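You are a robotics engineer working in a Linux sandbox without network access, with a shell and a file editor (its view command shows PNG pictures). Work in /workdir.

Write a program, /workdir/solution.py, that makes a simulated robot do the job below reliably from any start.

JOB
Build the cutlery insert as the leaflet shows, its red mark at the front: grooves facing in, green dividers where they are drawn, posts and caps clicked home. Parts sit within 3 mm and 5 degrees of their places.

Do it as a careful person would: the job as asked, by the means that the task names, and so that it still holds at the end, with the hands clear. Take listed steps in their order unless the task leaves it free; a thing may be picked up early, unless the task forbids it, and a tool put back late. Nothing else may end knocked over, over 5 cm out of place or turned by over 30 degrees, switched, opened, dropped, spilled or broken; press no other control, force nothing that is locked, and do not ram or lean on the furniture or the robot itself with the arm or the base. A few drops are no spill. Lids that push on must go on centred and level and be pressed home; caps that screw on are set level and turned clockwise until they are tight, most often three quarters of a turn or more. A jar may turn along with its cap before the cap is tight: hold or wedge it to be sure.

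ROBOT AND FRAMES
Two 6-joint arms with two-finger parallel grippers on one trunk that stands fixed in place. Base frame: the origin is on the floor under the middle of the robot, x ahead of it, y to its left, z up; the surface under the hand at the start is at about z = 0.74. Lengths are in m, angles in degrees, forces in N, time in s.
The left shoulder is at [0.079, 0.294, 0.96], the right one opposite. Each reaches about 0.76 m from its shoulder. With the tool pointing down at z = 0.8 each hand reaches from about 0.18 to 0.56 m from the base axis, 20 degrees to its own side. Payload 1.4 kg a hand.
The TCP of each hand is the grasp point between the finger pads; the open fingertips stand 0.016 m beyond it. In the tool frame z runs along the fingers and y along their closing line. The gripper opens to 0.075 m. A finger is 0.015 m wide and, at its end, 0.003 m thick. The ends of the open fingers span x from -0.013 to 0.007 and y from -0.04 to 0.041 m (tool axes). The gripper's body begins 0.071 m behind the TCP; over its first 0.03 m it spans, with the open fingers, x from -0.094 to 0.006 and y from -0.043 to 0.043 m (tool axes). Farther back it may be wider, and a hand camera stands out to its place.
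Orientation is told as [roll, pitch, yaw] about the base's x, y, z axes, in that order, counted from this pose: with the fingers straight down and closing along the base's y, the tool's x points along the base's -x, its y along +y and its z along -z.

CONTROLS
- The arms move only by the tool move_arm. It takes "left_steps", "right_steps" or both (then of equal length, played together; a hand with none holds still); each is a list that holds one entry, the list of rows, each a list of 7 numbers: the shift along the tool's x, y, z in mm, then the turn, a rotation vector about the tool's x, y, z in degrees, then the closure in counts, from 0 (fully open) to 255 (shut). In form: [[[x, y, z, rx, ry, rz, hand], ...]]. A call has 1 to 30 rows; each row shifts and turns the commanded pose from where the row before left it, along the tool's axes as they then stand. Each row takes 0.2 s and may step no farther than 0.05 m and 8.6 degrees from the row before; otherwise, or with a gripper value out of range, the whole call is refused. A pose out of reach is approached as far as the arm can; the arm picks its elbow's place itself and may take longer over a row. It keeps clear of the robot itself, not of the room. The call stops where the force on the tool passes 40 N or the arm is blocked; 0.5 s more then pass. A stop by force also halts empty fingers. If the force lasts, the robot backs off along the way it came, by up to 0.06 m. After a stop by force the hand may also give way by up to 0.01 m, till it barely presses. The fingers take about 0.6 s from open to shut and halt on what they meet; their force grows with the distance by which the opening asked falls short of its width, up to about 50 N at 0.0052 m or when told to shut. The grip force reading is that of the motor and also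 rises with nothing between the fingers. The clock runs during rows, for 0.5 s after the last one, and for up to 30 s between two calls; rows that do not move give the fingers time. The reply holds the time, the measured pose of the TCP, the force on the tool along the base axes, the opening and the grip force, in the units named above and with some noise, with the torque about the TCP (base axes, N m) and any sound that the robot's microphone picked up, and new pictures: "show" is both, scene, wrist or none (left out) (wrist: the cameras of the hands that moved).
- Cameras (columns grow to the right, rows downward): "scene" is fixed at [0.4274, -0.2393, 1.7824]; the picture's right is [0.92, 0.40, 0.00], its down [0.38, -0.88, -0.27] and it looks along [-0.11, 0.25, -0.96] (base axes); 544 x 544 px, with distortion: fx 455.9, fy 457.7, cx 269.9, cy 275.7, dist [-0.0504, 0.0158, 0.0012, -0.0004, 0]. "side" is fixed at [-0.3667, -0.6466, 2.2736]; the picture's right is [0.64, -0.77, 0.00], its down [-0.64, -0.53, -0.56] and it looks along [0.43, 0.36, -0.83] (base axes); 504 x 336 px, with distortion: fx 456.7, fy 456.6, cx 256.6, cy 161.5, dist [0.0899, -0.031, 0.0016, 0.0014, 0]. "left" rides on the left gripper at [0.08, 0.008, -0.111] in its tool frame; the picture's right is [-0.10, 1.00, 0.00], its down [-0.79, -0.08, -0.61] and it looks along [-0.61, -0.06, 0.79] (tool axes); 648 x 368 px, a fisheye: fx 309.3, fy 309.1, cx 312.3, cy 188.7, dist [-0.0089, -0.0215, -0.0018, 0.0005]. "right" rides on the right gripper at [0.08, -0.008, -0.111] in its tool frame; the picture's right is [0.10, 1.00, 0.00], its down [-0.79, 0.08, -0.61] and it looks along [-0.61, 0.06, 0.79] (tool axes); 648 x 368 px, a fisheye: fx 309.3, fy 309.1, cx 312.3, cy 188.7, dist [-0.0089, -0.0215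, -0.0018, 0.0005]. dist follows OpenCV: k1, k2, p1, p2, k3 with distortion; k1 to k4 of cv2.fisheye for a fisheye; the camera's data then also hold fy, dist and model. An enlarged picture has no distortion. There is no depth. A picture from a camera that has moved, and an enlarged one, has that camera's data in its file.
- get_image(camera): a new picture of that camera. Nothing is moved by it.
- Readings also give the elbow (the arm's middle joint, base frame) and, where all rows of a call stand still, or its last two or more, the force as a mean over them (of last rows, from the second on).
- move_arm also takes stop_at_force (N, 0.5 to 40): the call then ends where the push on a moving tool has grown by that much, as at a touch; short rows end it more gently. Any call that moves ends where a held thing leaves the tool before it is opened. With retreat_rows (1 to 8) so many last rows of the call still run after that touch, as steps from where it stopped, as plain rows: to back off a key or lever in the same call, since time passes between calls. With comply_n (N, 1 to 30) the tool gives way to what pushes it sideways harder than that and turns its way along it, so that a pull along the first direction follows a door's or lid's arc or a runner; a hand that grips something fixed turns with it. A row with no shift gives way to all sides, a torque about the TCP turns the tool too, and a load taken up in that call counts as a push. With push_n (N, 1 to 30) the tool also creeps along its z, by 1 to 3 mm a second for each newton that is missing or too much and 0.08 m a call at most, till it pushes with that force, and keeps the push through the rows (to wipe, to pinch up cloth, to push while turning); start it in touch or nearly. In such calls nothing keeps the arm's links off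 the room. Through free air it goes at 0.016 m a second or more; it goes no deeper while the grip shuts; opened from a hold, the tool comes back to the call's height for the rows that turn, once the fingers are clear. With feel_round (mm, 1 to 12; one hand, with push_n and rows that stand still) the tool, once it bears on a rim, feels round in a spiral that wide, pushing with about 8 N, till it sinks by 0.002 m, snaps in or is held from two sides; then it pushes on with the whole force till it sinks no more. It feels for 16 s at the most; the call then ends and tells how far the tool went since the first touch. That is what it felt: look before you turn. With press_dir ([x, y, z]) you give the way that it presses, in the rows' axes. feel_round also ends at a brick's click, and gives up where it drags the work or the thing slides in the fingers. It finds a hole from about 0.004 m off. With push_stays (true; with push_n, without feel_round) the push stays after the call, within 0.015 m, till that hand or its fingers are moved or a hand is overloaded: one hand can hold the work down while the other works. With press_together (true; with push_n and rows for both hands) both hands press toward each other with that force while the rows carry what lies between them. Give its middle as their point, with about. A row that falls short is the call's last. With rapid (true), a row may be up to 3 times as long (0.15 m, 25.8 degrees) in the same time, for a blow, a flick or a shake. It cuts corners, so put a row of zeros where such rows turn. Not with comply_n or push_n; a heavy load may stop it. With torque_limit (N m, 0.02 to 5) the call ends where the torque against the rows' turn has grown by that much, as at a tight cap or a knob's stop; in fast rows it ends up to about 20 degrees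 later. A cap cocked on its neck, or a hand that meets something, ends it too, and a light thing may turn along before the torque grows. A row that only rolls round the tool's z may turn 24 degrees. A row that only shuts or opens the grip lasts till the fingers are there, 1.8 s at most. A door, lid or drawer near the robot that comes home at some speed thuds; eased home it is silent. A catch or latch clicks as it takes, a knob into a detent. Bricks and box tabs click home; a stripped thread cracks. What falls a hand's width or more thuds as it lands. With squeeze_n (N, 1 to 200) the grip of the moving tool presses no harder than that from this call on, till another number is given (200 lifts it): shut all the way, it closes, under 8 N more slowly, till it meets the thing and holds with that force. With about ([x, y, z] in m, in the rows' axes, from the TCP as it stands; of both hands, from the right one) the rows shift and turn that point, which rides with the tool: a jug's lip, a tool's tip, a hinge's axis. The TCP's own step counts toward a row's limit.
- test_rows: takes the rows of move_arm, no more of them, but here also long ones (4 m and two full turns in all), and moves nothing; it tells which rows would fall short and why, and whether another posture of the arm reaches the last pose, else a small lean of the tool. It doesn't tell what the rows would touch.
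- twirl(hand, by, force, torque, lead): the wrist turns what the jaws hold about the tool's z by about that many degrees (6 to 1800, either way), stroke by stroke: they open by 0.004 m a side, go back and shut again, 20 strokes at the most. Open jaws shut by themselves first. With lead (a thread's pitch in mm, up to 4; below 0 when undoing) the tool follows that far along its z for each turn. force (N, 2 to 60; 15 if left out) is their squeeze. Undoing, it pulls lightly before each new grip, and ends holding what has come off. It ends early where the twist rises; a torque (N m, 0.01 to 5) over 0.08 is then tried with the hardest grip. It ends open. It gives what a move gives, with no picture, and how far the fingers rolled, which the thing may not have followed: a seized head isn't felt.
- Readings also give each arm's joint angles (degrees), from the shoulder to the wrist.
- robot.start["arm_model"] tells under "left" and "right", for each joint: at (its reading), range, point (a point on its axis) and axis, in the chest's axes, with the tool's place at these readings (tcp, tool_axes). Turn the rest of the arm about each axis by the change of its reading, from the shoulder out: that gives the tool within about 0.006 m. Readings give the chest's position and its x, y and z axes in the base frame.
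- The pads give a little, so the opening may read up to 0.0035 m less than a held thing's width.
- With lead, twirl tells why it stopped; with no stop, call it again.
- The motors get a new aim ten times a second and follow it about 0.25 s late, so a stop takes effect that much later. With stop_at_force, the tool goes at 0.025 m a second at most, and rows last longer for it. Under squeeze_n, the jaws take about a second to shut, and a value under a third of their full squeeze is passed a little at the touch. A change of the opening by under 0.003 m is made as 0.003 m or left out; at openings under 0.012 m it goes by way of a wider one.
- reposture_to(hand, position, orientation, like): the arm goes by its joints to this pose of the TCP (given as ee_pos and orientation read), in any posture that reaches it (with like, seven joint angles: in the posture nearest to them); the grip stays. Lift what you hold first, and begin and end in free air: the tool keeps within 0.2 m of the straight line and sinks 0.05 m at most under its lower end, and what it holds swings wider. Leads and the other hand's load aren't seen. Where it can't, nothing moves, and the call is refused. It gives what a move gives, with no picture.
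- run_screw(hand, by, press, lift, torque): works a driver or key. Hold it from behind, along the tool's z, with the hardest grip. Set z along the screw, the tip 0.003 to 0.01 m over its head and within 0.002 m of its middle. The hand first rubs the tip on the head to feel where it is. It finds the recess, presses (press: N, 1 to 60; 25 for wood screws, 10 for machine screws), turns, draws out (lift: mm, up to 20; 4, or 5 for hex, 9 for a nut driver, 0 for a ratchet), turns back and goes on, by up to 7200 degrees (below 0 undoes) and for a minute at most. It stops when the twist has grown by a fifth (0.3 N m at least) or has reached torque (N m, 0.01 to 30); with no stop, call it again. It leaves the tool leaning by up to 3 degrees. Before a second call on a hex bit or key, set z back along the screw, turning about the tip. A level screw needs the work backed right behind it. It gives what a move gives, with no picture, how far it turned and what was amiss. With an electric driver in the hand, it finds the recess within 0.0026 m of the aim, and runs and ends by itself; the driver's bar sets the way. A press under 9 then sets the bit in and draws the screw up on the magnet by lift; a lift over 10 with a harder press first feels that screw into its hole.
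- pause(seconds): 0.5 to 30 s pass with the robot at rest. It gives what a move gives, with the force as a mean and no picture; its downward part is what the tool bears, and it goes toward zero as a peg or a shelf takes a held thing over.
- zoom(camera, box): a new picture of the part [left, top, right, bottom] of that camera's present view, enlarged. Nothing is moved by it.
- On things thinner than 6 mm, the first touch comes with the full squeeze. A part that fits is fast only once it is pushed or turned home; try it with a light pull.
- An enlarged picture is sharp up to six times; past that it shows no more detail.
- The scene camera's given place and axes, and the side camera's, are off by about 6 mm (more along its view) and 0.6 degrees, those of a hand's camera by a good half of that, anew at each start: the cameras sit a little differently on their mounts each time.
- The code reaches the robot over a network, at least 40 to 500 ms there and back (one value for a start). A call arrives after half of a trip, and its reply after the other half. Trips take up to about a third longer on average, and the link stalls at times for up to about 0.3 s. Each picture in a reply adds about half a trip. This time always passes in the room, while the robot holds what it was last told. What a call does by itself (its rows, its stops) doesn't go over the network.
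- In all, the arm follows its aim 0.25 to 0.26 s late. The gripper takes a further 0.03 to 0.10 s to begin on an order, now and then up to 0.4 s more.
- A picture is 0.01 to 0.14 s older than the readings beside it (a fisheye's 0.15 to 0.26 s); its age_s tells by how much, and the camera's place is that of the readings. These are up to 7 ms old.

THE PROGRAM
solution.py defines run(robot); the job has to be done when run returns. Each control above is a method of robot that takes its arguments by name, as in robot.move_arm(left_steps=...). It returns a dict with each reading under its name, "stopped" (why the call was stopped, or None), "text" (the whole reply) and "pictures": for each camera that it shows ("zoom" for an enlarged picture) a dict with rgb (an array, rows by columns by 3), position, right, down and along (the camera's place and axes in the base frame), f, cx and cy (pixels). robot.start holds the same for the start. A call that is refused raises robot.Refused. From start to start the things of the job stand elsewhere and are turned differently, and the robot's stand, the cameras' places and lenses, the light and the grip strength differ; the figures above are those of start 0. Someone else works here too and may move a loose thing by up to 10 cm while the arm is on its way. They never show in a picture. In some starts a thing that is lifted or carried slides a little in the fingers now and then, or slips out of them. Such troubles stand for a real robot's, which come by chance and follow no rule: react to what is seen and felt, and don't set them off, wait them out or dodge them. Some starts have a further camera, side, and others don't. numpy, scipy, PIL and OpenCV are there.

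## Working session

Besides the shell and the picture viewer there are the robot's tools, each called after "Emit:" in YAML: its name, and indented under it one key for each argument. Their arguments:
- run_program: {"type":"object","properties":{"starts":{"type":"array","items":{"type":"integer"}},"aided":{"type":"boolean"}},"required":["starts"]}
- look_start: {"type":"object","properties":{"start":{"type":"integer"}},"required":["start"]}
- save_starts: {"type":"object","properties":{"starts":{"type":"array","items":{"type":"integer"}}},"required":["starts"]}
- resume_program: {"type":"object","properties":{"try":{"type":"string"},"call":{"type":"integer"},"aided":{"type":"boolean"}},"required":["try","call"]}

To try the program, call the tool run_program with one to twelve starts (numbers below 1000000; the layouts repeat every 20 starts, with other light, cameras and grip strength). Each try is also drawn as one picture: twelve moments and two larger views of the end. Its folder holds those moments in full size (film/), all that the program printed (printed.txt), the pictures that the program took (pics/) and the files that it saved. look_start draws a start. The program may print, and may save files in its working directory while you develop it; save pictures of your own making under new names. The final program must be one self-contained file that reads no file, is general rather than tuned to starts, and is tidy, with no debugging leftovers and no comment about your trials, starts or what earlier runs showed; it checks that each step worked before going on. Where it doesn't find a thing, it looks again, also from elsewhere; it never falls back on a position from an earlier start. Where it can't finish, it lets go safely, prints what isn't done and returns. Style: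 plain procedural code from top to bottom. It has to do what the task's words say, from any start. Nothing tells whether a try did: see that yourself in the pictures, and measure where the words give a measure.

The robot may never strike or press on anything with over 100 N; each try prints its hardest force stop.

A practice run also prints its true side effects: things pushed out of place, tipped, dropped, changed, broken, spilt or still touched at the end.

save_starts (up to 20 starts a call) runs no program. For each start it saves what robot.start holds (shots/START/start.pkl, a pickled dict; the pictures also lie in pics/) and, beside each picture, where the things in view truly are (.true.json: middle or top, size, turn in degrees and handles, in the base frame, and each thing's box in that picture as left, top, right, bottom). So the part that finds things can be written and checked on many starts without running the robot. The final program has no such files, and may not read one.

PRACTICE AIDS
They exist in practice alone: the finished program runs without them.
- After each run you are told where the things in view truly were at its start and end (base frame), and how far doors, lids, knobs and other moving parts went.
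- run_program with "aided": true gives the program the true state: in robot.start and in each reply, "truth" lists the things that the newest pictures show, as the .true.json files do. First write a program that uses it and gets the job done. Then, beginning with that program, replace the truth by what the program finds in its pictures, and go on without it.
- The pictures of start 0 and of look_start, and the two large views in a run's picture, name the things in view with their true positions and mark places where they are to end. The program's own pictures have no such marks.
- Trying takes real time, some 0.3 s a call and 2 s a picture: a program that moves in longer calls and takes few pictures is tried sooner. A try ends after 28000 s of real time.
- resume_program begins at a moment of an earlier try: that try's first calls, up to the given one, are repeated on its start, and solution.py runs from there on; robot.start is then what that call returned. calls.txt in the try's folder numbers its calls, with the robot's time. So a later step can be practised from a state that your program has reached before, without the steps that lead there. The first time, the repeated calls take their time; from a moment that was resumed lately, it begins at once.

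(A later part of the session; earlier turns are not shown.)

View /workdir/v/sc0.png

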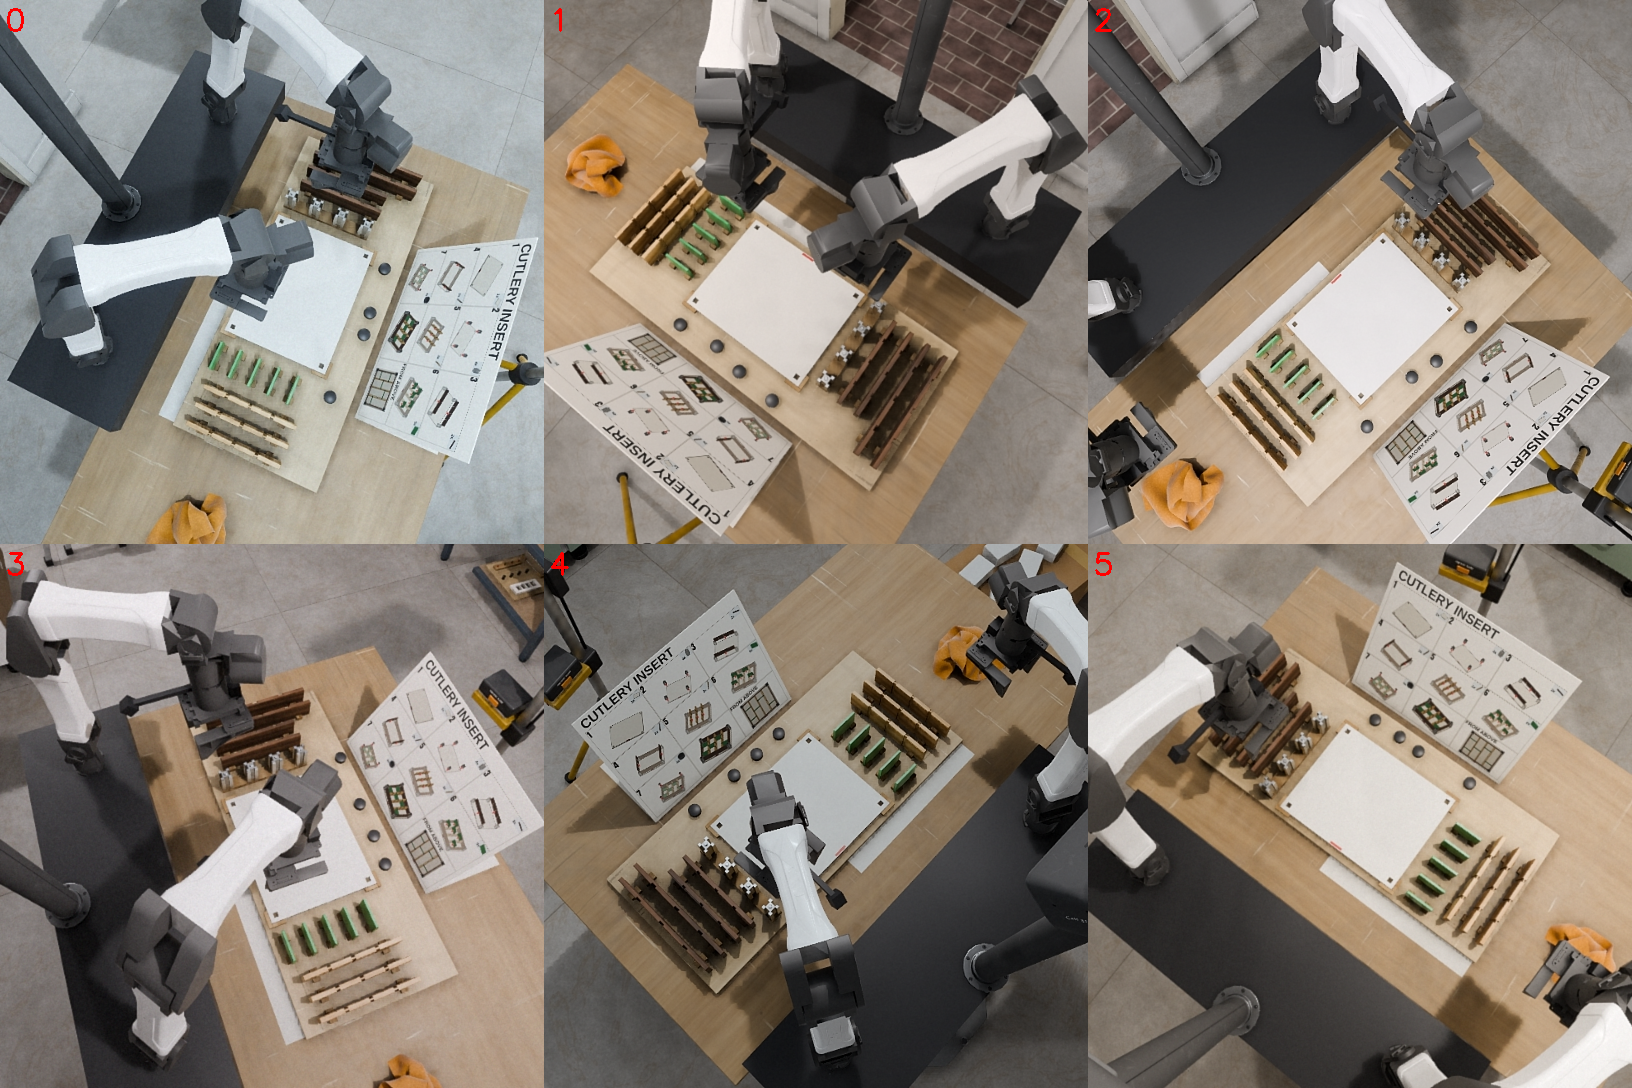

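View /workdir/v/sc6.png

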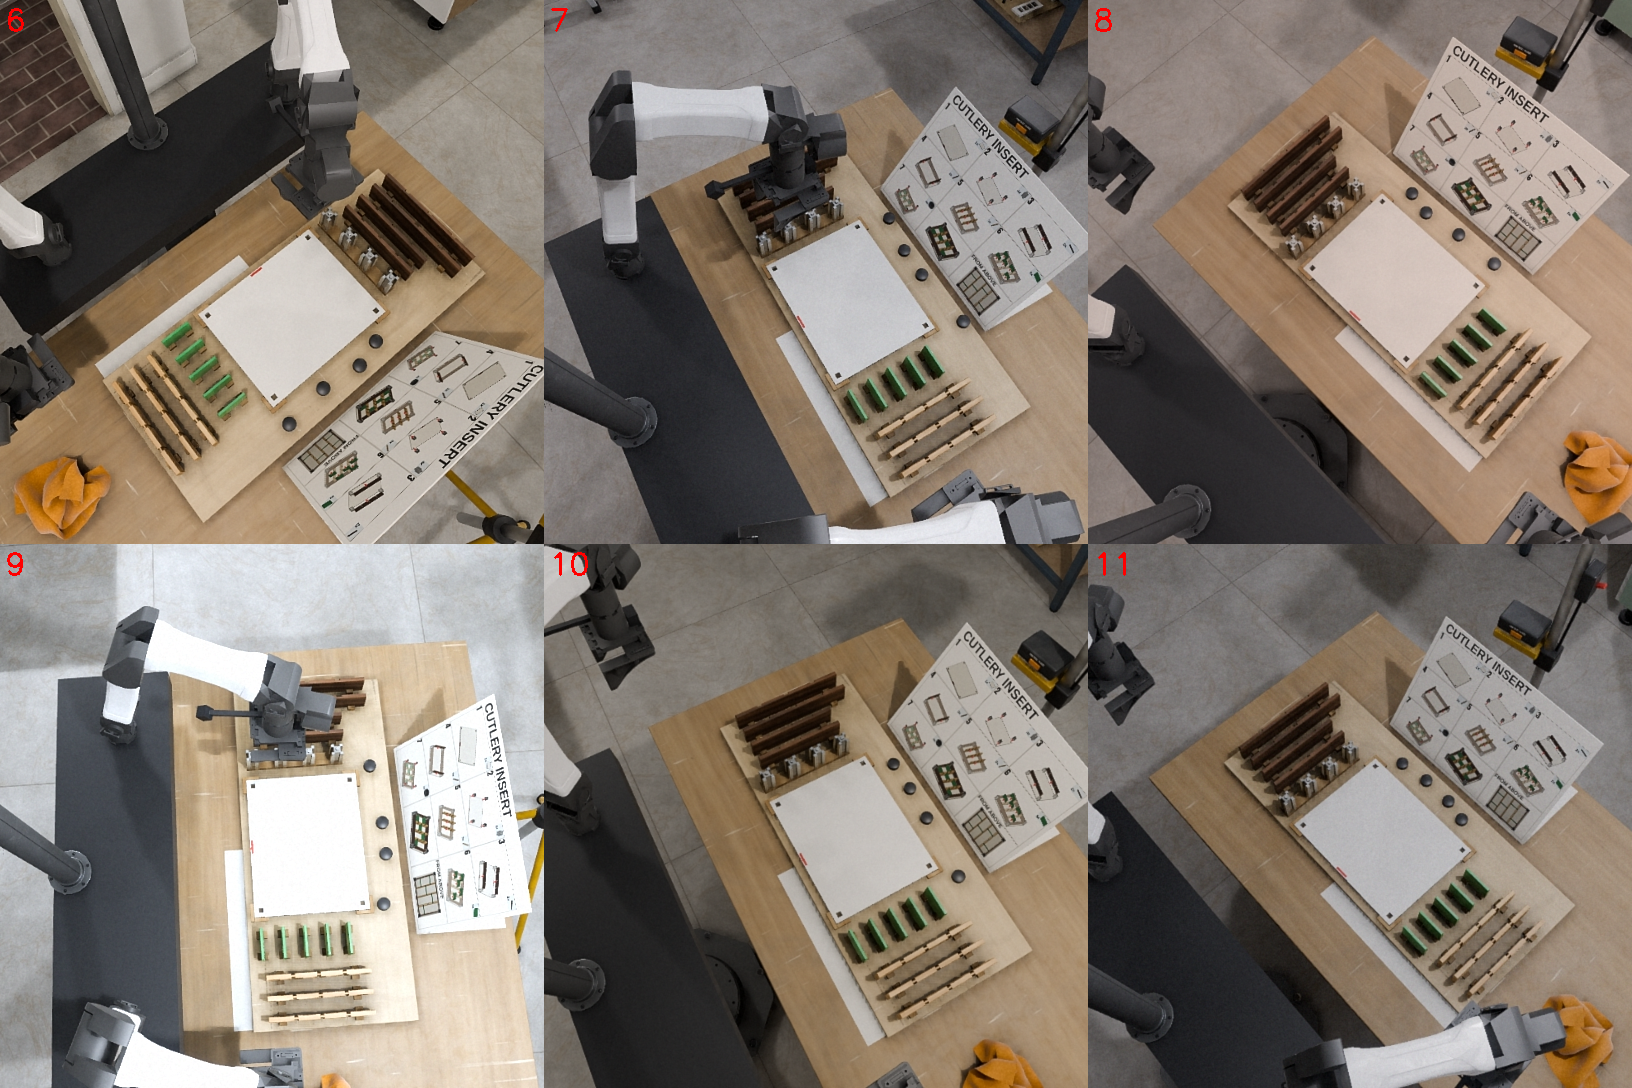

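```bash
cd /workdir; python3 - <<'E'
import json,glob
for i in range(20):
    th={}
    for f in glob.glob(f'shots/{i}/pics/*.true.json'):
        d=json.load(open(f))
        for t in d['things']:
            th[(t['name'],tuple(t['centre']))]=t
        ex={k:v for k,v in d.items() if k not in('things','time_s')}
        if ex: print(ex)
    print('---',i)
    if i in (1,2,8,9):
      for k in sorted(th):
        t=th[k]; print(' ',t['name'],t['centre'],t['size'],t['yaw'],t['foot_top_z'],{a:b for a,b in t.items() if a not in('name','centre','size','yaw','foot_top_z','box','tilt')})
    else:
      for n in sorted(set(k[0] for k in th)):
        print(' ',n[:12],[(t['centre'][0],t['centre'][1],t['yaw']) for k,t in sorted(th.items()) if k[0]==n][:2])
E
```

```text
--- 0
  black post c [(0.55, 0.128, -60.0), (0.555, 0.017, -69.0)]
  green cross  [(0.28, -0.212, -90.0), (0.325, -0.212, -90.0)]
  long dark wa [(0.42, 0.321, 0.0), (0.42, 0.362, 0.0)]
  pale long di [(0.39, -0.362, 0.0), (0.39, -0.321, 0.0)]
  short dark w [(0.39, 0.239, 0.0), (0.39, 0.28, 0.0)]
  slotted corn [(0.285, 0.192, -90.0), (0.347, 0.192, -90.0)]
--- 1
  black post cap [0.61, 0.035, 0.758] [0.028, 0.028, 0.012] -90.0 [0.752, 0.764] {}
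  black post cap [0.616, 0.126, 0.758] [0.028, 0.028, 0.012] 135.0 [0.752, 0.764] {}
  green cross divider [0.33, -0.212, 0.777] [0.064, 0.006, 0.05] -90.0 [0.752, 0.802] {}
  green cross divider [0.375, -0.212, 0.777] [0.064, 0.006, 0.05] -90.0 [0.752, 0.802] {}
  green cross divider [0.42, -0.212, 0.777] [0.064, 0.006, 0.05] -90.0 [0.752, 0.802] {}
  green cross divider [0.465, -0.212, 0.777] [0.064, 0.006, 0.05] -90.0 [0.752, 0.802] {}
  green cross divider [0.51, -0.212, 0.777] [0.064, 0.006, 0.05] -90.0 [0.752, 0.802] {}
  long dark wall [0.47, 0.321, 0.777] [0.261, 0.01, 0.05] 0.0 [0.752, 0.802] {}
  long dark wall [0.47, 0.362, 0.777] [0.261, 0.01, 0.05] 0.0 [0.752, 0.802] {}
  pale long divider [0.44, -0.362, 0.777] [0.213, 0.01, 0.05] 0.0 [0.752, 0.802] {}
  pale long divider [0.44, -0.321, 0.777] [0.213, 0.01, 0.05] 0.0 [0.752, 0.802] {}
  pale long divider [0.44, -0.28, 0.777] [0.213, 0.01, 0.05] 0.0 [0.752, 0.802] {}
  short dark wall [0.44, 0.239, 0.777] [0.201, 0.01, 0.05] 0.0 [0.752, 0.802] {}
  short dark wall [0.44, 0.28, 0.777] [0.201, 0.01, 0.05] 0.0 [0.752, 0.802] {}
  slotted corner post [0.335, 0.192, 0.786] [0.026, 0.026, 0.066] -90.0 [0.753, 0.819] {}
  slotted corner post [0.397, 0.192, 0.786] [0.026, 0.026, 0.066] -90.0 [0.753, 0.819] {}
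--- 2
  black post cap [0.61, 0.085, 0.758] [0.028, 0.028, 0.012] -90.0 [0.752, 0.764] {}
  black post cap [0.61, 0.194, 0.758] [0.028, 0.028, 0.012] -74.0 [0.752, 0.764] {}
  green cross divider [0.33, -0.162, 0.777] [0.064, 0.006, 0.05] -90.0 [0.752, 0.802] {}
  green cross divider [0.375, -0.162, 0.777] [0.064, 0.006, 0.05] -90.0 [0.752, 0.802] {}
  green cross divider [0.42, -0.162, 0.777] [0.064, 0.006, 0.05] -90.0 [0.752, 0.802] {}
  green cross divider [0.465, -0.162, 0.777] [0.064, 0.006, 0.05] -90.0 [0.752, 0.802] {}
  green cross divider [0.51, -0.162, 0.777] [0.064, 0.006, 0.05] -90.0 [0.752, 0.802] {}
  long dark wall [0.47, 0.371, 0.777] [0.261, 0.01, 0.05] 0.0 [0.752, 0.802] {}
  long dark wall [0.47, 0.412, 0.777] [0.261, 0.01, 0.05] 0.0 [0.752, 0.802] {}
  pale long divider [0.44, -0.312, 0.777] [0.213, 0.01, 0.05] 0.0 [0.752, 0.802] {}
  pale long divider [0.44, -0.271, 0.777] [0.213, 0.01, 0.05] 0.0 [0.752, 0.802] {}
  pale long divider [0.44, -0.23, 0.777] [0.213, 0.01, 0.05] 0.0 [0.752, 0.802] {}
  short dark wall [0.44, 0.289, 0.777] [0.201, 0.01, 0.05] 0.0 [0.752, 0.802] {}
  short dark wall [0.44, 0.33, 0.777] [0.201, 0.01, 0.05] 0.0 [0.752, 0.802] {}
  slotted corner post [0.335, 0.242, 0.786] [0.026, 0.026, 0.066] -90.0 [0.753, 0.819] {}
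  slotted corner post [0.397, 0.242, 0.786] [0.026, 0.026, 0.066] -90.0 [0.753, 0.819] {}
--- 3
  black post c [(0.61, 0.035, -90.0), (0.62, 0.166, 162.0)]
  green cross  [(0.33, -0.212, -90.0), (0.375, -0.212, -90.0)]
  long dark wa [(0.47, 0.321, 0.0), (0.47, 0.362, 0.0)]
  pale long di [(0.44, -0.362, 0.0), (0.44, -0.321, 0.0)]
  short dark w [(0.44, 0.239, 0.0), (0.44, 0.28, 0.0)]
  slotted corn [(0.335, 0.192, -90.0), (0.397, 0.192, -90.0)]
--- 4
  black post c [(0.61, 0.035, -90.0), (0.613, 0.151, -23.0)]
  green cross  [(0.33, -0.212, -90.0), (0.375, -0.212, -90.0)]
  long dark wa [(0.47, 0.321, 0.0), (0.47, 0.362, 0.0)]
  pale long di [(0.44, -0.362, 0.0), (0.44, -0.321, 0.0)]
  short dark w [(0.44, 0.239, 0.0), (0.44, 0.28, 0.0)]
  slotted corn [(0.335, 0.192, -90.0), (0.397, 0.192, -90.0)]
--- 5
  black post c [(0.61, 0.085, -90.0), (0.61, 0.155, -90.0)]
  green cross  [(0.33, -0.162, -90.0), (0.375, -0.162, -90.0)]
  long dark wa [(0.47, 0.371, 0.0), (0.47, 0.412, 0.0)]
  pale long di [(0.44, -0.312, 0.0), (0.44, -0.271, 0.0)]
  short dark w [(0.44, 0.289, 0.0), (0.44, 0.33, 0.0)]
  slotted corn [(0.335, 0.242, -90.0), (0.397, 0.242, -90.0)]
--- 6
  black post c [(0.595, 0.094, -122.0), (0.61, 0.035, -90.0)]
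  green cross  [(0.33, -0.212, -90.0), (0.375, -0.212, -90.0)]
  long dark wa [(0.47, 0.321, 0.0), (0.47, 0.362, 0.0)]
  pale long di [(0.44, -0.362, 0.0), (0.44, -0.321, 0.0)]
  short dark w [(0.44, 0.239, 0.0), (0.44, 0.28, 0.0)]
  slotted corn [(0.335, 0.192, -90.0), (0.397, 0.192, -90.0)]
--- 7
  black post c [(0.61, 0.085, -90.0), (0.626, 0.173, -101.0)]
  green cross  [(0.33, -0.162, -90.0), (0.375, -0.162, -90.0)]
  long dark wa [(0.47, 0.371, 0.0), (0.47, 0.412, 0.0)]
  pale long di [(0.44, -0.312, 0.0), (0.44, -0.271, 0.0)]
  short dark w [(0.44, 0.289, 0.0), (0.44, 0.33, 0.0)]
  slotted corn [(0.335, 0.242, -90.0), (0.397, 0.242, -90.0)]
--- 8
  black post cap [0.698, 0.101, 0.758] [0.028, 0.028, 0.012] 140.0 [0.752, 0.764] {}
  black post cap [0.71, 0.155, 0.758] [0.028, 0.028, 0.012] -90.0 [0.752, 0.764] {}
  green cross divider [0.43, -0.162, 0.777] [0.064, 0.006, 0.05] -90.0 [0.752, 0.802] {}
  green cross divider [0.475, -0.162, 0.777] [0.064, 0.006, 0.05] -90.0 [0.752, 0.802] {}
  green cross divider [0.52, -0.162, 0.777] [0.064, 0.006, 0.05] -90.0 [0.752, 0.802] {}
  green cross divider [0.565, -0.162, 0.777] [0.064, 0.006, 0.05] -90.0 [0.752, 0.802] {}
  green cross divider [0.61, -0.162, 0.777] [0.064, 0.006, 0.05] -90.0 [0.752, 0.802] {}
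  long dark wall [0.57, 0.371, 0.777] [0.261, 0.01, 0.05] 0.0 [0.752, 0.802] {}
  long dark wall [0.57, 0.412, 0.777] [0.261, 0.01, 0.05] 0.0 [0.752, 0.802] {}
  pale long divider [0.54, -0.312, 0.777] [0.213, 0.01, 0.05] 0.0 [0.752, 0.802] {}
  pale long divider [0.54, -0.271, 0.777] [0.213, 0.01, 0.05] 0.0 [0.752, 0.802] {}
  pale long divider [0.54, -0.23, 0.777] [0.213, 0.01, 0.05] 0.0 [0.752, 0.802] {}
  short dark wall [0.54, 0.289, 0.777] [0.201, 0.01, 0.05] 0.0 [0.752, 0.802] {}
  short dark wall [0.54, 0.33, 0.777] [0.201, 0.01, 0.05] 0.0 [0.752, 0.802] {}
  slotted corner post [0.435, 0.242, 0.786] [0.026, 0.026, 0.066] -90.0 [0.753, 0.819] {}
  slotted corner post [0.497, 0.242, 0.786] [0.026, 0.026, 0.066] -90.0 [0.753, 0.819] {}
--- 9
  black post cap [0.597, 0.218, 0.758] [0.028, 0.028, 0.012] -142.0 [0.752, 0.764] {}
  black post cap [0.61, 0.085, 0.758] [0.028, 0.028, 0.012] -90.0 [0.752, 0.764] {}
  green cross divider [0.33, -0.162, 0.777] [0.064, 0.006, 0.05] -90.0 [0.752, 0.802] {}
  green cross divider [0.375, -0.162, 0.777] [0.064, 0.006, 0.05] -90.0 [0.752, 0.802] {}
  green cross divider [0.42, -0.162, 0.777] [0.064, 0.006, 0.05] -90.0 [0.752, 0.802] {}
  green cross divider [0.465, -0.162, 0.777] [0.064, 0.006, 0.05] -90.0 [0.752, 0.802] {}
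  green cross divider [0.51, -0.162, 0.777] [0.064, 0.006, 0.05] -90.0 [0.752, 0.802] {}
  long dark wall [0.47, 0.371, 0.777] [0.261, 0.01, 0.05] 0.0 [0.752, 0.802] {}
  long dark wall [0.47, 0.412, 0.777] [0.261, 0.01, 0.05] 0.0 [0.752, 0.802] {}
  pale long divider [0.44, -0.312, 0.777] [0.213, 0.01, 0.05] 0.0 [0.752, 0.802] {}
  pale long divider [0.44, -0.271, 0.777] [0.213, 0.01, 0.05] 0.0 [0.752, 0.802] {}
  pale long divider [0.44, -0.23, 0.777] [0.213, 0.01, 0.05] 0.0 [0.752, 0.802] {}
  short dark wall [0.44, 0.289, 0.777] [0.201, 0.01, 0.05] 0.0 [0.752, 0.802] {}
  short dark wall [0.44, 0.33, 0.777] [0.201, 0.01, 0.05] 0.0 [0.752, 0.802] {}
  slotted corner post [0.335, 0.242, 0.786] [0.026, 0.026, 0.066] -90.0 [0.753, 0.819] {}
  slotted corner post [0.397, 0.242, 0.786] [0.026, 0.026, 0.066] -90.0 [0.753, 0.819] {}
--- 10
  black post c [(0.71, 0.085, -90.0), (0.71, 0.155, -90.0)]
  green cross  [(0.43, -0.162, -90.0), (0.475, -0.162, -90.0)]
  long dark wa [(0.57, 0.371, 0.0), (0.57, 0.412, 0.0)]
  pale long di [(0.54, -0.312, 0.0), (0.54, -0.271, 0.0)]
  short dark w [(0.54, 0.289, 0.0), (0.54, 0.33, 0.0)]
  slotted corn [(0.435, 0.242, -90.0), (0.497, 0.242, -90.0)]
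--- 11
  black post c [(0.7, 0.103, -15.0), (0.71, 0.035, -90.0)]
  green cross  [(0.43, -0.212, -90.0), (0.475, -0.212, -90.0)]
  long dark wa [(0.57, 0.321, 0.0), (0.57, 0.362, 0.0)]
  pale long di [(0.54, -0.362, 0.0), (0.54, -0.321, 0.0)]
  short dark w [(0.54, 0.239, 0.0), (0.54, 0.28, 0.0)]
  slotted corn [(0.435, 0.192, -90.0), (0.497, 0.192, -90.0)]
--- 12
  black post c [(0.61, 0.085, -90.0), (0.617, 0.171, 54.0)]
  green cross  [(0.33, -0.162, -90.0), (0.375, -0.162, -90.0)]
  long dark wa [(0.47, 0.371, 0.0), (0.47, 0.412, 0.0)]
  pale long di [(0.44, -0.312, 0.0), (0.44, -0.271, 0.0)]
  short dark w [(0.44, 0.289, 0.0), (0.44, 0.33, 0.0)]
  slotted corn [(0.335, 0.242, -90.0), (0.397, 0.242, -90.0)]
--- 13
  black post c [(0.56, 0.035, -90.0), (0.56, 0.105, -90.0)]
  green cross  [(0.28, -0.212, -90.0), (0.325, -0.212, -90.0)]
  long dark wa [(0.42, 0.321, 0.0), (0.42, 0.362, 0.0)]
  pale long di [(0.39, -0.362, 0.0), (0.39, -0.321, 0.0)]
  short dark w [(0.39, 0.239, 0.0), (0.39, 0.28, 0.0)]
  slotted corn [(0.285, 0.192, -90.0), (0.347, 0.192, -90.0)]
--- 14
  black post c [(0.66, 0.085, -90.0), (0.665, 0.215, -75.0)]
  green cross  [(0.38, -0.162, -90.0), (0.425, -0.162, -90.0)]
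  long dark wa [(0.52, 0.371, 0.0), (0.52, 0.412, 0.0)]
  pale long di [(0.49, -0.312, 0.0), (0.49, -0.271, 0.0)]
  short dark w [(0.49, 0.289, 0.0), (0.49, 0.33, 0.0)]
  slotted corn [(0.385, 0.242, -90.0), (0.447, 0.242, -90.0)]
--- 15
  black post c [(0.61, 0.085, -90.0), (0.627, 0.196, 171.0)]
  green cross  [(0.33, -0.162, -90.0), (0.375, -0.162, -90.0)]
  long dark wa [(0.47, 0.371, 0.0), (0.47, 0.412, 0.0)]
  pale long di [(0.44, -0.312, 0.0), (0.44, -0.271, 0.0)]
  short dark w [(0.44, 0.289, 0.0), (0.44, 0.33, 0.0)]
  slotted corn [(0.335, 0.242, -90.0), (0.397, 0.242, -90.0)]
--- 16
  black post c [(0.694, 0.054, 51.0), (0.71, 0.105, -90.0)]
  green cross  [(0.43, -0.212, -90.0), (0.475, -0.212, -90.0)]
  long dark wa [(0.57, 0.321, 0.0), (0.57, 0.362, 0.0)]
  pale long di [(0.54, -0.362, 0.0), (0.54, -0.321, 0.0)]
  short dark w [(0.54, 0.239, 0.0), (0.54, 0.28, 0.0)]
  slotted corn [(0.435, 0.192, -90.0), (0.497, 0.192, -90.0)]
--- 17
  black post c [(0.548, 0.173, 91.0), (0.56, 0.085, -90.0)]
  green cross  [(0.28, -0.162, -90.0), (0.325, -0.162, -90.0)]
  long dark wa [(0.42, 0.371, 0.0), (0.42, 0.412, 0.0)]
  pale long di [(0.39, -0.312, 0.0), (0.39, -0.271, 0.0)]
  short dark w [(0.39, 0.289, 0.0), (0.39, 0.33, 0.0)]
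  slotted corn [(0.285, 0.242, -90.0), (0.347, 0.242, -90.0)]
--- 18
  black post c [(0.61, 0.085, -90.0), (0.61, 0.155, -90.0)]
  green cross  [(0.33, -0.162, -90.0), (0.375, -0.162, -90.0)]
  long dark wa [(0.47, 0.371, 0.0), (0.47, 0.412, 0.0)]
  pale long di [(0.44, -0.312, 0.0), (0.44, -0.271, 0.0)]
  short dark w [(0.44, 0.289, 0.0), (0.44, 0.33, 0.0)]
  slotted corn [(0.335, 0.242, -90.0), (0.397, 0.242, -90.0)]
--- 19
  black post c [(0.651, 0.141, -36.0), (0.66, 0.085, -90.0)]
  green cross  [(0.38, -0.162, -90.0), (0.425, -0.162, -90.0)]
  long dark wa [(0.52, 0.371, 0.0), (0.52, 0.412, 0.0)]
  pale long di [(0.49, -0.312, 0.0), (0.49, -0.271, 0.0)]
  short dark w [(0.49, 0.289, 0.0), (0.49, 0.33, 0.0)]
  slotted corn [(0.385, 0.242, -90.0), (0.447, 0.242, -90.0)]
```

```bash
mkdir -p /workdir/dev; cd /workdir; cat > solution.py <<'E'
import numpy as np, cv2, pickle, json
from scipy.spatial.transform import Rotation as Rot
R0=np.diag([-1.,1,-1])
def proj(c,P):
    P=np.atleast_2d(P)-c['position']
    x=P@c['right'];y=P@c['down'];z=P@c['along']
    a=x/z;b=y/z;k=c['dist'];r2=a*a+b*b
    s=1+k[0]*r2+k[1]*r2*r2
    return np.c_[c['f']*a*s+c['cx'],c['fy']*b*s+c['cy']]
def run(robot):
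    s=robot.start
    print(json.dumps(s.get('truth')))
    c=s['pictures']['scene']
    def z(P,h,cam='scene'):
        u,v=proj(s['pictures'][cam],np.array(P))[0]
        r=robot.zoom(camera=cam,box=[int(u-h),int(v-h),int(u+h),int(v+h)])
        p=r['pictures']['zoom']
        print(P,p['rgb'].shape,{k:v for k,v in p.items() if k!='rgb'})
        print(r['text'])
        print(json.dumps(r.get('truth')))
    r=robot.zoom(camera='scene',box=[310,30,544,280])
    print(r['text'])
    for b in ([360,70,450,160],[420,80,510,170],[450,130,540,220],[320,120,410,210],[400,195,490,285],[345,150,435,240],[400,150,490,240]):
        robot.zoom(camera='scene',box=b)
    z([0.46,0.242,0.79],45)
    z([0.6,0.242,0.79],45)
    z([0.48,0.35,0.79],45)
    z([0.62,0.35,0.79],45)
    z([0.48,-0.2,0.79],45)
    z([0.6,-0.2,0.79],45)
    z([0.7,0.1,0.76],45)
E
```

```text
(no output)
```

Emit:
run_program:
  starts: [8]
  aided: true

```text
start 8: the program ran to its end; ended at 4 s after 15 calls; force stops 0; side effects: none; picture: runs/002_start8/film.png
truly, at the start (base frame, m): long dark wall middle [0.57, 0.412, 0.777], turned 0.0 degrees; short dark wall middle [0.54, 0.33, 0.777], turned 0.0 degrees; long dark wall middle [0.57, 0.371, 0.777], turned 0.0 degrees; short dark wall middle [0.54, 0.289, 0.777], turned 0.0 degrees; pale long divider middle [0.54, -0.23, 0.777], turned 0.0 degrees; pale long divider middle [0.54, -0.271, 0.777], turned 0.0 degrees; pale long divider middle [0.54, -0.312, 0.777], turned 0.0 degrees; green cross divider middle [0.43, -0.162, 0.777], turned -90.0 degrees; green cross divider middle [0.475, -0.162, 0.777], turned -90.0 degrees; green cross divider middle [0.52, -0.162, 0.777], turned -90.0 degrees; green cross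 divider middle [0.565, -0.162, 0.777], turned -90.0 degrees; green cross divider middle [0.61, -0.162, 0.777], turned -90.0 degrees; slotted corner post middle [0.435, 0.242, 0.786], turned -90.0 degrees; black post cap middle [0.71, 0.155, 0.758], turned -90.0 degrees; slotted corner post middle [0.497, 0.242, 0.786], turned -90.0 degrees; black post cap middle [0.698, 0.101, 0.758], turned 140.0 degrees
truly, at the end (base frame, m): long dark wall middle [0.57, 0.412, 0.777], turned 0.0 degrees; short dark wall middle [0.54, 0.33, 0.777], turned 0.0 degrees; long dark wall middle [0.57, 0.371, 0.777], turned 0.0 degrees; short dark wall middle [0.54, 0.289, 0.777], turned 0.0 degrees; pale long divider middle [0.54, -0.23, 0.777], turned 0.0 degrees; pale long divider middle [0.54, -0.271, 0.777], turned 0.0 degrees; pale long divider middle [0.54, -0.312, 0.777], turned 0.0 degrees; green cross divider middle [0.43, -0.162, 0.777], turned -90.0 degrees; green cross divider middle [0.475, -0.162, 0.777], turned -90.0 degrees; green cross divider middle [0.52, -0.162, 0.777], turned -90.0 degrees; green cross divider middle [0.565, -0.162, 0.777], turned -90.0 degrees; green cross divider middle [0.61, -0.162, 0.777], turned -90.0 degrees; slotted corner post middle [0.435, 0.242, 0.786], turned -90.0 degrees; black post cap middle [0.71, 0.155, 0.758], turned -90.0 degrees; slotted corner post middle [0.497, 0.242, 0.786], turned -90.0 degrees; black post cap middle [0.698, 0.101, 0.758], turned 140.0 degrees
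: array([ 0.2022,  0.1974, -0.9592]), 'f': 3247.6, 'cx': -96.7, 'cy': 654.6, 'age_s': 0.034}
6.01 times; it has an f, cx and cy of its own
[{"name": "long dark wall", "centre": [0.57, 0.412, 0.777], "size": [0.261, 0.01, 0.05], "yaw": 0.0, "tilt": 0, "foot_top_z": [0.752, 0.802]}, {"name": "short dark wall", "centre": [0.54, 0.33, 0.777], "size": [0.201, 0.01, 0.05], "yaw": 0.0, "tilt": 0, "foot_top_z": [0.752, 0.802]}, {"name": "long dark wall", "centre": [0.57, 0.371, 0.777], "size": [0.261, 0.01, 0.05], "yaw": 0.0, "tilt": 0, "foot_top_z": [0.752, 0.802]}, {"name": "short dark wall", "centre": [0.54, 0.289, 0.777], "size": [0.201, 0.01, 0.05], "yaw": 0.0, "tilt": 0, "foot_top_z": [0.752, 0.802]}, {"name": "pale long divider", "centre": [0.54, -0.23, 0.777], "size": [0.213, 0.01, 0.05], "yaw": 0.0, "tilt": 0, "foot_top_z": [0.752, 0.802]}, {"name": "pale long divider", "centre": [0.54, -0.271, 0.777], "size": [0.213, 0.01, 0.05], "yaw": 0.0, "tilt": 0, "foot_top_z": [0.752, 0.802]}, {"name": "pale long divider", "centre": [0.54, -0.312, 0.777], "size": [0.213, 0.01, 0.05], "yaw": 0.0, "tilt": 0, "foot_top_z": [0.752, 0.802]}, {"name": "green cross divider", "centre": [0.43, -0.162, 0.777], "size": [0.064, 0.006, 0.05], "yaw": -90.0, "tilt": 0, "foot_top_z": [0.752, 0.802]}, {"name": "green cross divider", "centre": [0.475, -0.162, 0.777], "size": [0.064, 0.006, 0.05], "yaw": -90.0, "tilt": 0, "foot_top_z": [0.752, 0.802]}, {"name": "green cross divider", "centre": [0.52, -0.162, 0.777], "size": [0.064, 0.006, 0.05], "yaw": -90.0, "tilt": 0, "foot_top_z": [0.752, 0.802]}, {"name": "green cross divider", "centre": [0.565, -0.162, 0.777], "size": [0.064, 0.006, 0.05], "yaw": -90.0, "tilt": 0, "foot_top_z": [0.752, 0.802]}, {"name": "green cross divider", "centre": [0.61,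 -0.162, 0.777], "size": [0.064, 0.006, 0.05], "yaw": -90.0, "tilt": 0, "foot_top_z": [0.752, 0.802]}, {"name": "slotted corner post", "centre": [0.435, 0.242, 0.786], "size": [0.026, 0.026, 0.066], "yaw": -90.0, "tilt": 0, "foot_top_z": [0.753, 0.819]}, {"name": "black post cap", "centre": [0.71, 0.155, 0.758], "size": [0.028, 0.028, 0.012], "yaw": -90.0, "tilt": 0, "foot_top_z": [0.752, 0.764]}, {"name": "slotted corner post", "centre": [0.497, 0.242, 0.786], "size": [0.026, 0.026, 0.066], "yaw": -90.0, "tilt": 0, "foot_top_z": [0.753, 0.819]}, {"name": "black post cap", "centre": [0.698, 0.101, 0.758], "size": [0.028, 0.028, 0.012], "yaw": 140.0, "tilt": 0, "foot_top_z": [0.752, 0.764]}]
```

```bash
cd /workdir; ls -R runs/002_start8; cat runs/002_start8/calls.txt; python3 - <<'E'
import cv2,glob,numpy as np
fs=sorted(glob.glob('runs/002_start8/pics/*zoom*.png'))
print(fs)
ims=[cv2.resize(cv2.imread(f),(540,540)) for f in fs]
print([cv2.imread(f).shape for f in fs])
cv2.imwrite('v/a.png',np.vstack([np.hstack(ims[1:4]),np.hstack(ims[4:7])]))
cv2.imwrite('v/b.png',np.vstack([np.hstack(ims[8:11]),np.hstack(ims[11:14])]))
E
```

```text
runs/002_start8:
calls.txt
film
film.png
pics
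printed.txt
solution.py

runs/002_start8/film:
00_0s.png
01_0s.png
02_0s.png
03_0s.png
04_0s.png
05_0s.png
06_4s.png
07_4s.png
08_4s.png
09_4s.png
10_4s.png
11_4s.png

runs/002_start8/pics:
000_left.json
000_left.png
000_right.json
000_right.png
000_scene.json
000_scene.png
000_side.json
000_side.png
001_zoom.json
001_zoom.png
002_zoom.json
002_zoom.png
003_zoom.json
003_zoom.png
004_zoom.json
004_zoom.png
005_zoom.json
005_zoom.png
006_zoom.json
006_zoom.png
007_zoom.json
007_zoom.png
008_zoom.json
008_zoom.png
009_zoom.json
009_zoom.png
010_zoom.json
010_zoom.png
011_zoom.json
011_zoom.png
012_zoom.json
012_zoom.png
013_zoom.json
013_zoom.png
014_zoom.json
014_zoom.png
015_zoom.json
015_zoom.png
1 0.1 s zoom
2 0.4 s zoom
3 0.6 s zoom
4 0.8 s zoom
5 1.0 s zoom
6 1.3 s zoom
7 1.6 s zoom
8 1.8 s zoom
9 2.0 s zoom
10 2.2 s zoom
11 2.5 s zoom
12 2.7 s zoom
13 2.9 s zoom
14 3.1 s zoom
15 3.4 s zoom
['runs/002_start8/pics/001_zoom.png', 'runs/002_start8/pics/002_zoom.png', 'runs/002_start8/pics/003_zoom.png', 'runs/002_start8/pics/004_zoom.png', 'runs/002_start8/pics/005_zoom.png', 'runs/002_start8/pics/006_zoom.png', 'runs/002_start8/pics/007_zoom.png', 'runs/002_start8/pics/008_zoom.png', 'runs/002_start8/pics/009_zoom.png', 'runs/002_start8/pics/010_zoom.png', 'runs/002_start8/pics/011_zoom.png', 'runs/002_start8/pics/012_zoom.png', 'runs/002_start8/pics/013_zoom.png', 'runs/002_start8/pics/014_zoom.png', 'runs/002_start8/pics/015_zoom.png']
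[(544, 544, 3), (544, 544, 3), (544, 544, 3), (544, 544, 3), (544, 544, 3), (544, 544, 3), (544, 544, 3), (544, 544, 3), (544, 544, 3), (544, 544, 3), (544, 544, 3), (544, 544, 3), (544, 544, 3), (544, 544, 3), (544, 544, 3)]
```

View /workdir/v/a.png

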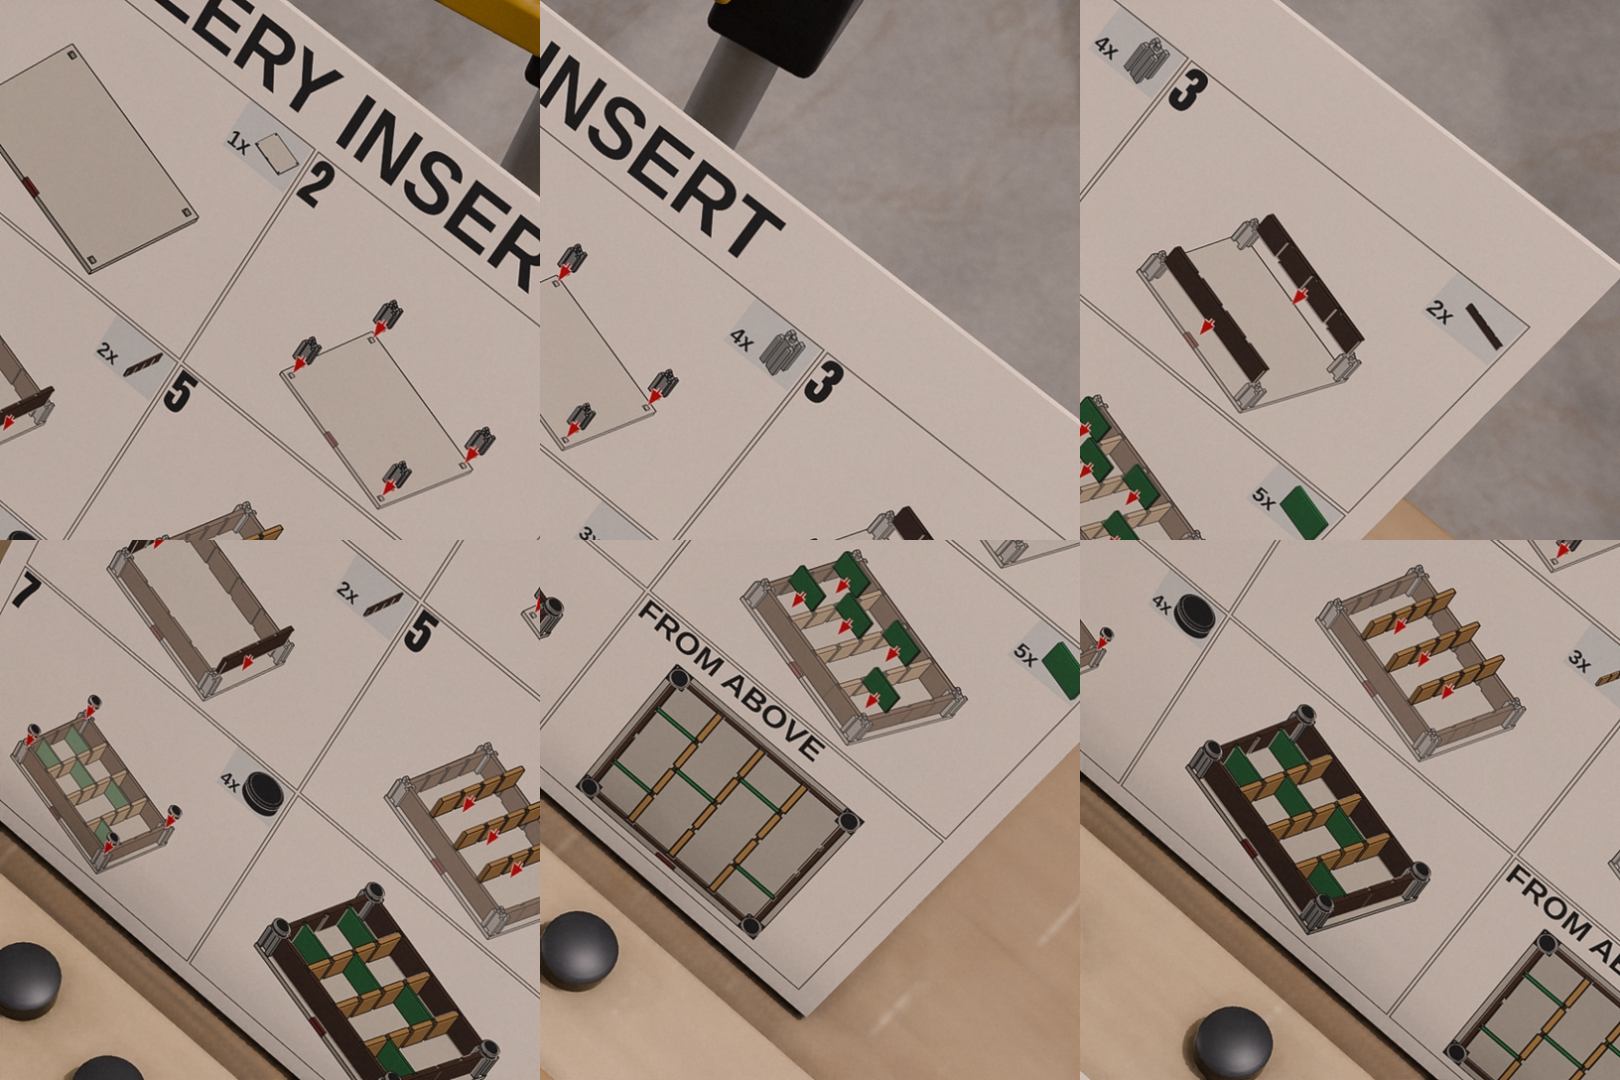

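View /workdir/v/b.png

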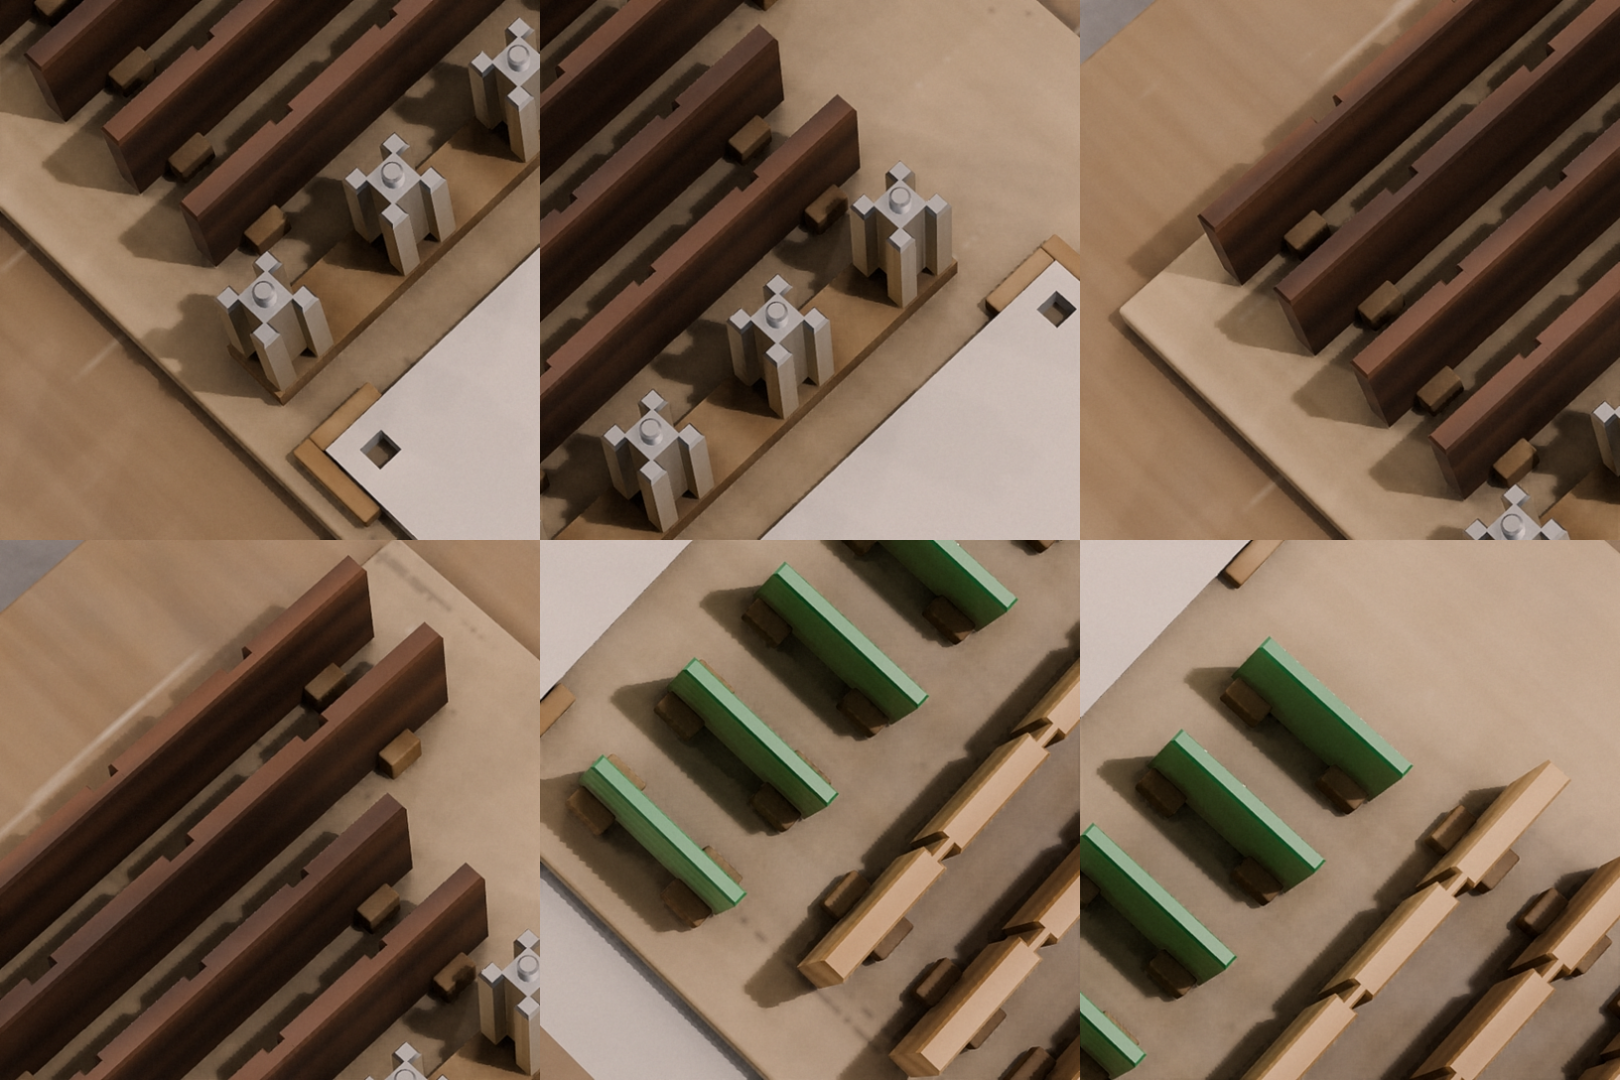

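```bash
cd /workdir
cat > dev/k0.py <<'E'
import pickle,numpy as np
from scipy.spatial.transform import Rotation as Rot
np.set_printoptions(precision=4,suppress=True,linewidth=150)
for st in (0,4,8,11):
  s=pickle.load(open(f'shots/{st}/start.pkl','rb'))
  for h in('left','right'):
    m=s['arm_model'][h]
    P=np.array(m['point']);A=np.array(m['axis']);at=np.array(m['at'])
    tcp=np.array(m['tcp']);R=np.array(m['tool_axes']).T
    tgt=np.array([0,0,0,90,90,90,0.])
    for j in range(7):
        if j==2: continue
        r=Rot.from_rotvec(A[j]/np.linalg.norm(A[j])*np.radians(tgt[j]-at[j])).as_matrix()
        p=P[j].copy()
        P[j+1:]=(P[j+1:]-p)@r.T+p;A[j+1:]=A[j+1:]@r.T
        tcp=r@(tcp-p)+p;R=r@R
    print(st,h,P[[0,1,3,4,5,6]].ravel(),tcp)
    if st==0: print(A[[0,1,3,4,5,6]].ravel(),R.ravel())
E
python3 dev/k0.py
```

```text
0 left [ 0.06    0.3    -0.0409  0.08    0.2999  0.      0.0801  0.3     0.264   0.325   0.3     0.324   0.3645  0.3     0.25    0.325   0.3     0.2147] [0.281  0.3001 0.0837]
[ 0.      0.     -1.     -0.0001  1.      0.     -0.0001  1.     -0.     -0.0001  1.     -0.      1.      0.0001  0.     -0.0001 -0.0001  1.    ] [-1.      0.0001  0.0001  0.0001  1.      0.0001 -0.0001  0.0001 -1.    ]
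0 right [ 0.06   -0.3    -0.0409  0.08   -0.3    -0.      0.08   -0.2999  0.264   0.3251 -0.2999  0.324   0.3646 -0.3     0.2499  0.3251 -0.3     0.2146] [ 0.281  -0.3     0.0837]
[ 0.      0.      1.     -0.0001  1.      0.     -0.0001  1.      0.     -0.0001  1.      0.     -1.     -0.0001  0.     -0.0001 -0.0001 -1.    ] [-1.     -0.0002 -0.0001 -0.0001  1.     -0.0001  0.0001 -0.     -1.    ]
4 left [ 0.06    0.3    -0.0409  0.08    0.3    -0.      0.08    0.2999  0.264   0.325   0.3     0.324   0.3645  0.3     0.2501  0.325   0.3     0.2147] [0.281  0.3    0.0837]
4 right [ 0.06   -0.3    -0.0409  0.08   -0.3     0.      0.0801 -0.3     0.264   0.325  -0.2999  0.324   0.3645 -0.3     0.25    0.325  -0.3     0.2147] [ 0.281  -0.2999  0.0836]
8 left [ 0.06    0.3    -0.0409  0.08    0.3     0.      0.08    0.2999  0.264   0.325   0.3     0.324   0.3645  0.3     0.25    0.325   0.3     0.2147] [0.2809 0.3    0.0837]
8 right [ 0.06   -0.3    -0.0409  0.08   -0.3    -0.      0.08   -0.2999  0.264   0.325  -0.3     0.324   0.3645 -0.3     0.25    0.325  -0.3     0.2147] [ 0.281  -0.3     0.0836]
11 left [ 0.06    0.3    -0.0409  0.08    0.3    -0.      0.0801  0.3     0.264   0.325   0.3     0.324   0.3646  0.3     0.25    0.325   0.3     0.2147] [0.2809 0.3    0.0837]
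11 right [ 0.06   -0.3    -0.0409  0.08   -0.2999  0.      0.08   -0.3     0.264   0.325  -0.3     0.324   0.3645 -0.3     0.25    0.325  -0.3     0.2147] [ 0.281  -0.3     0.0837]
```

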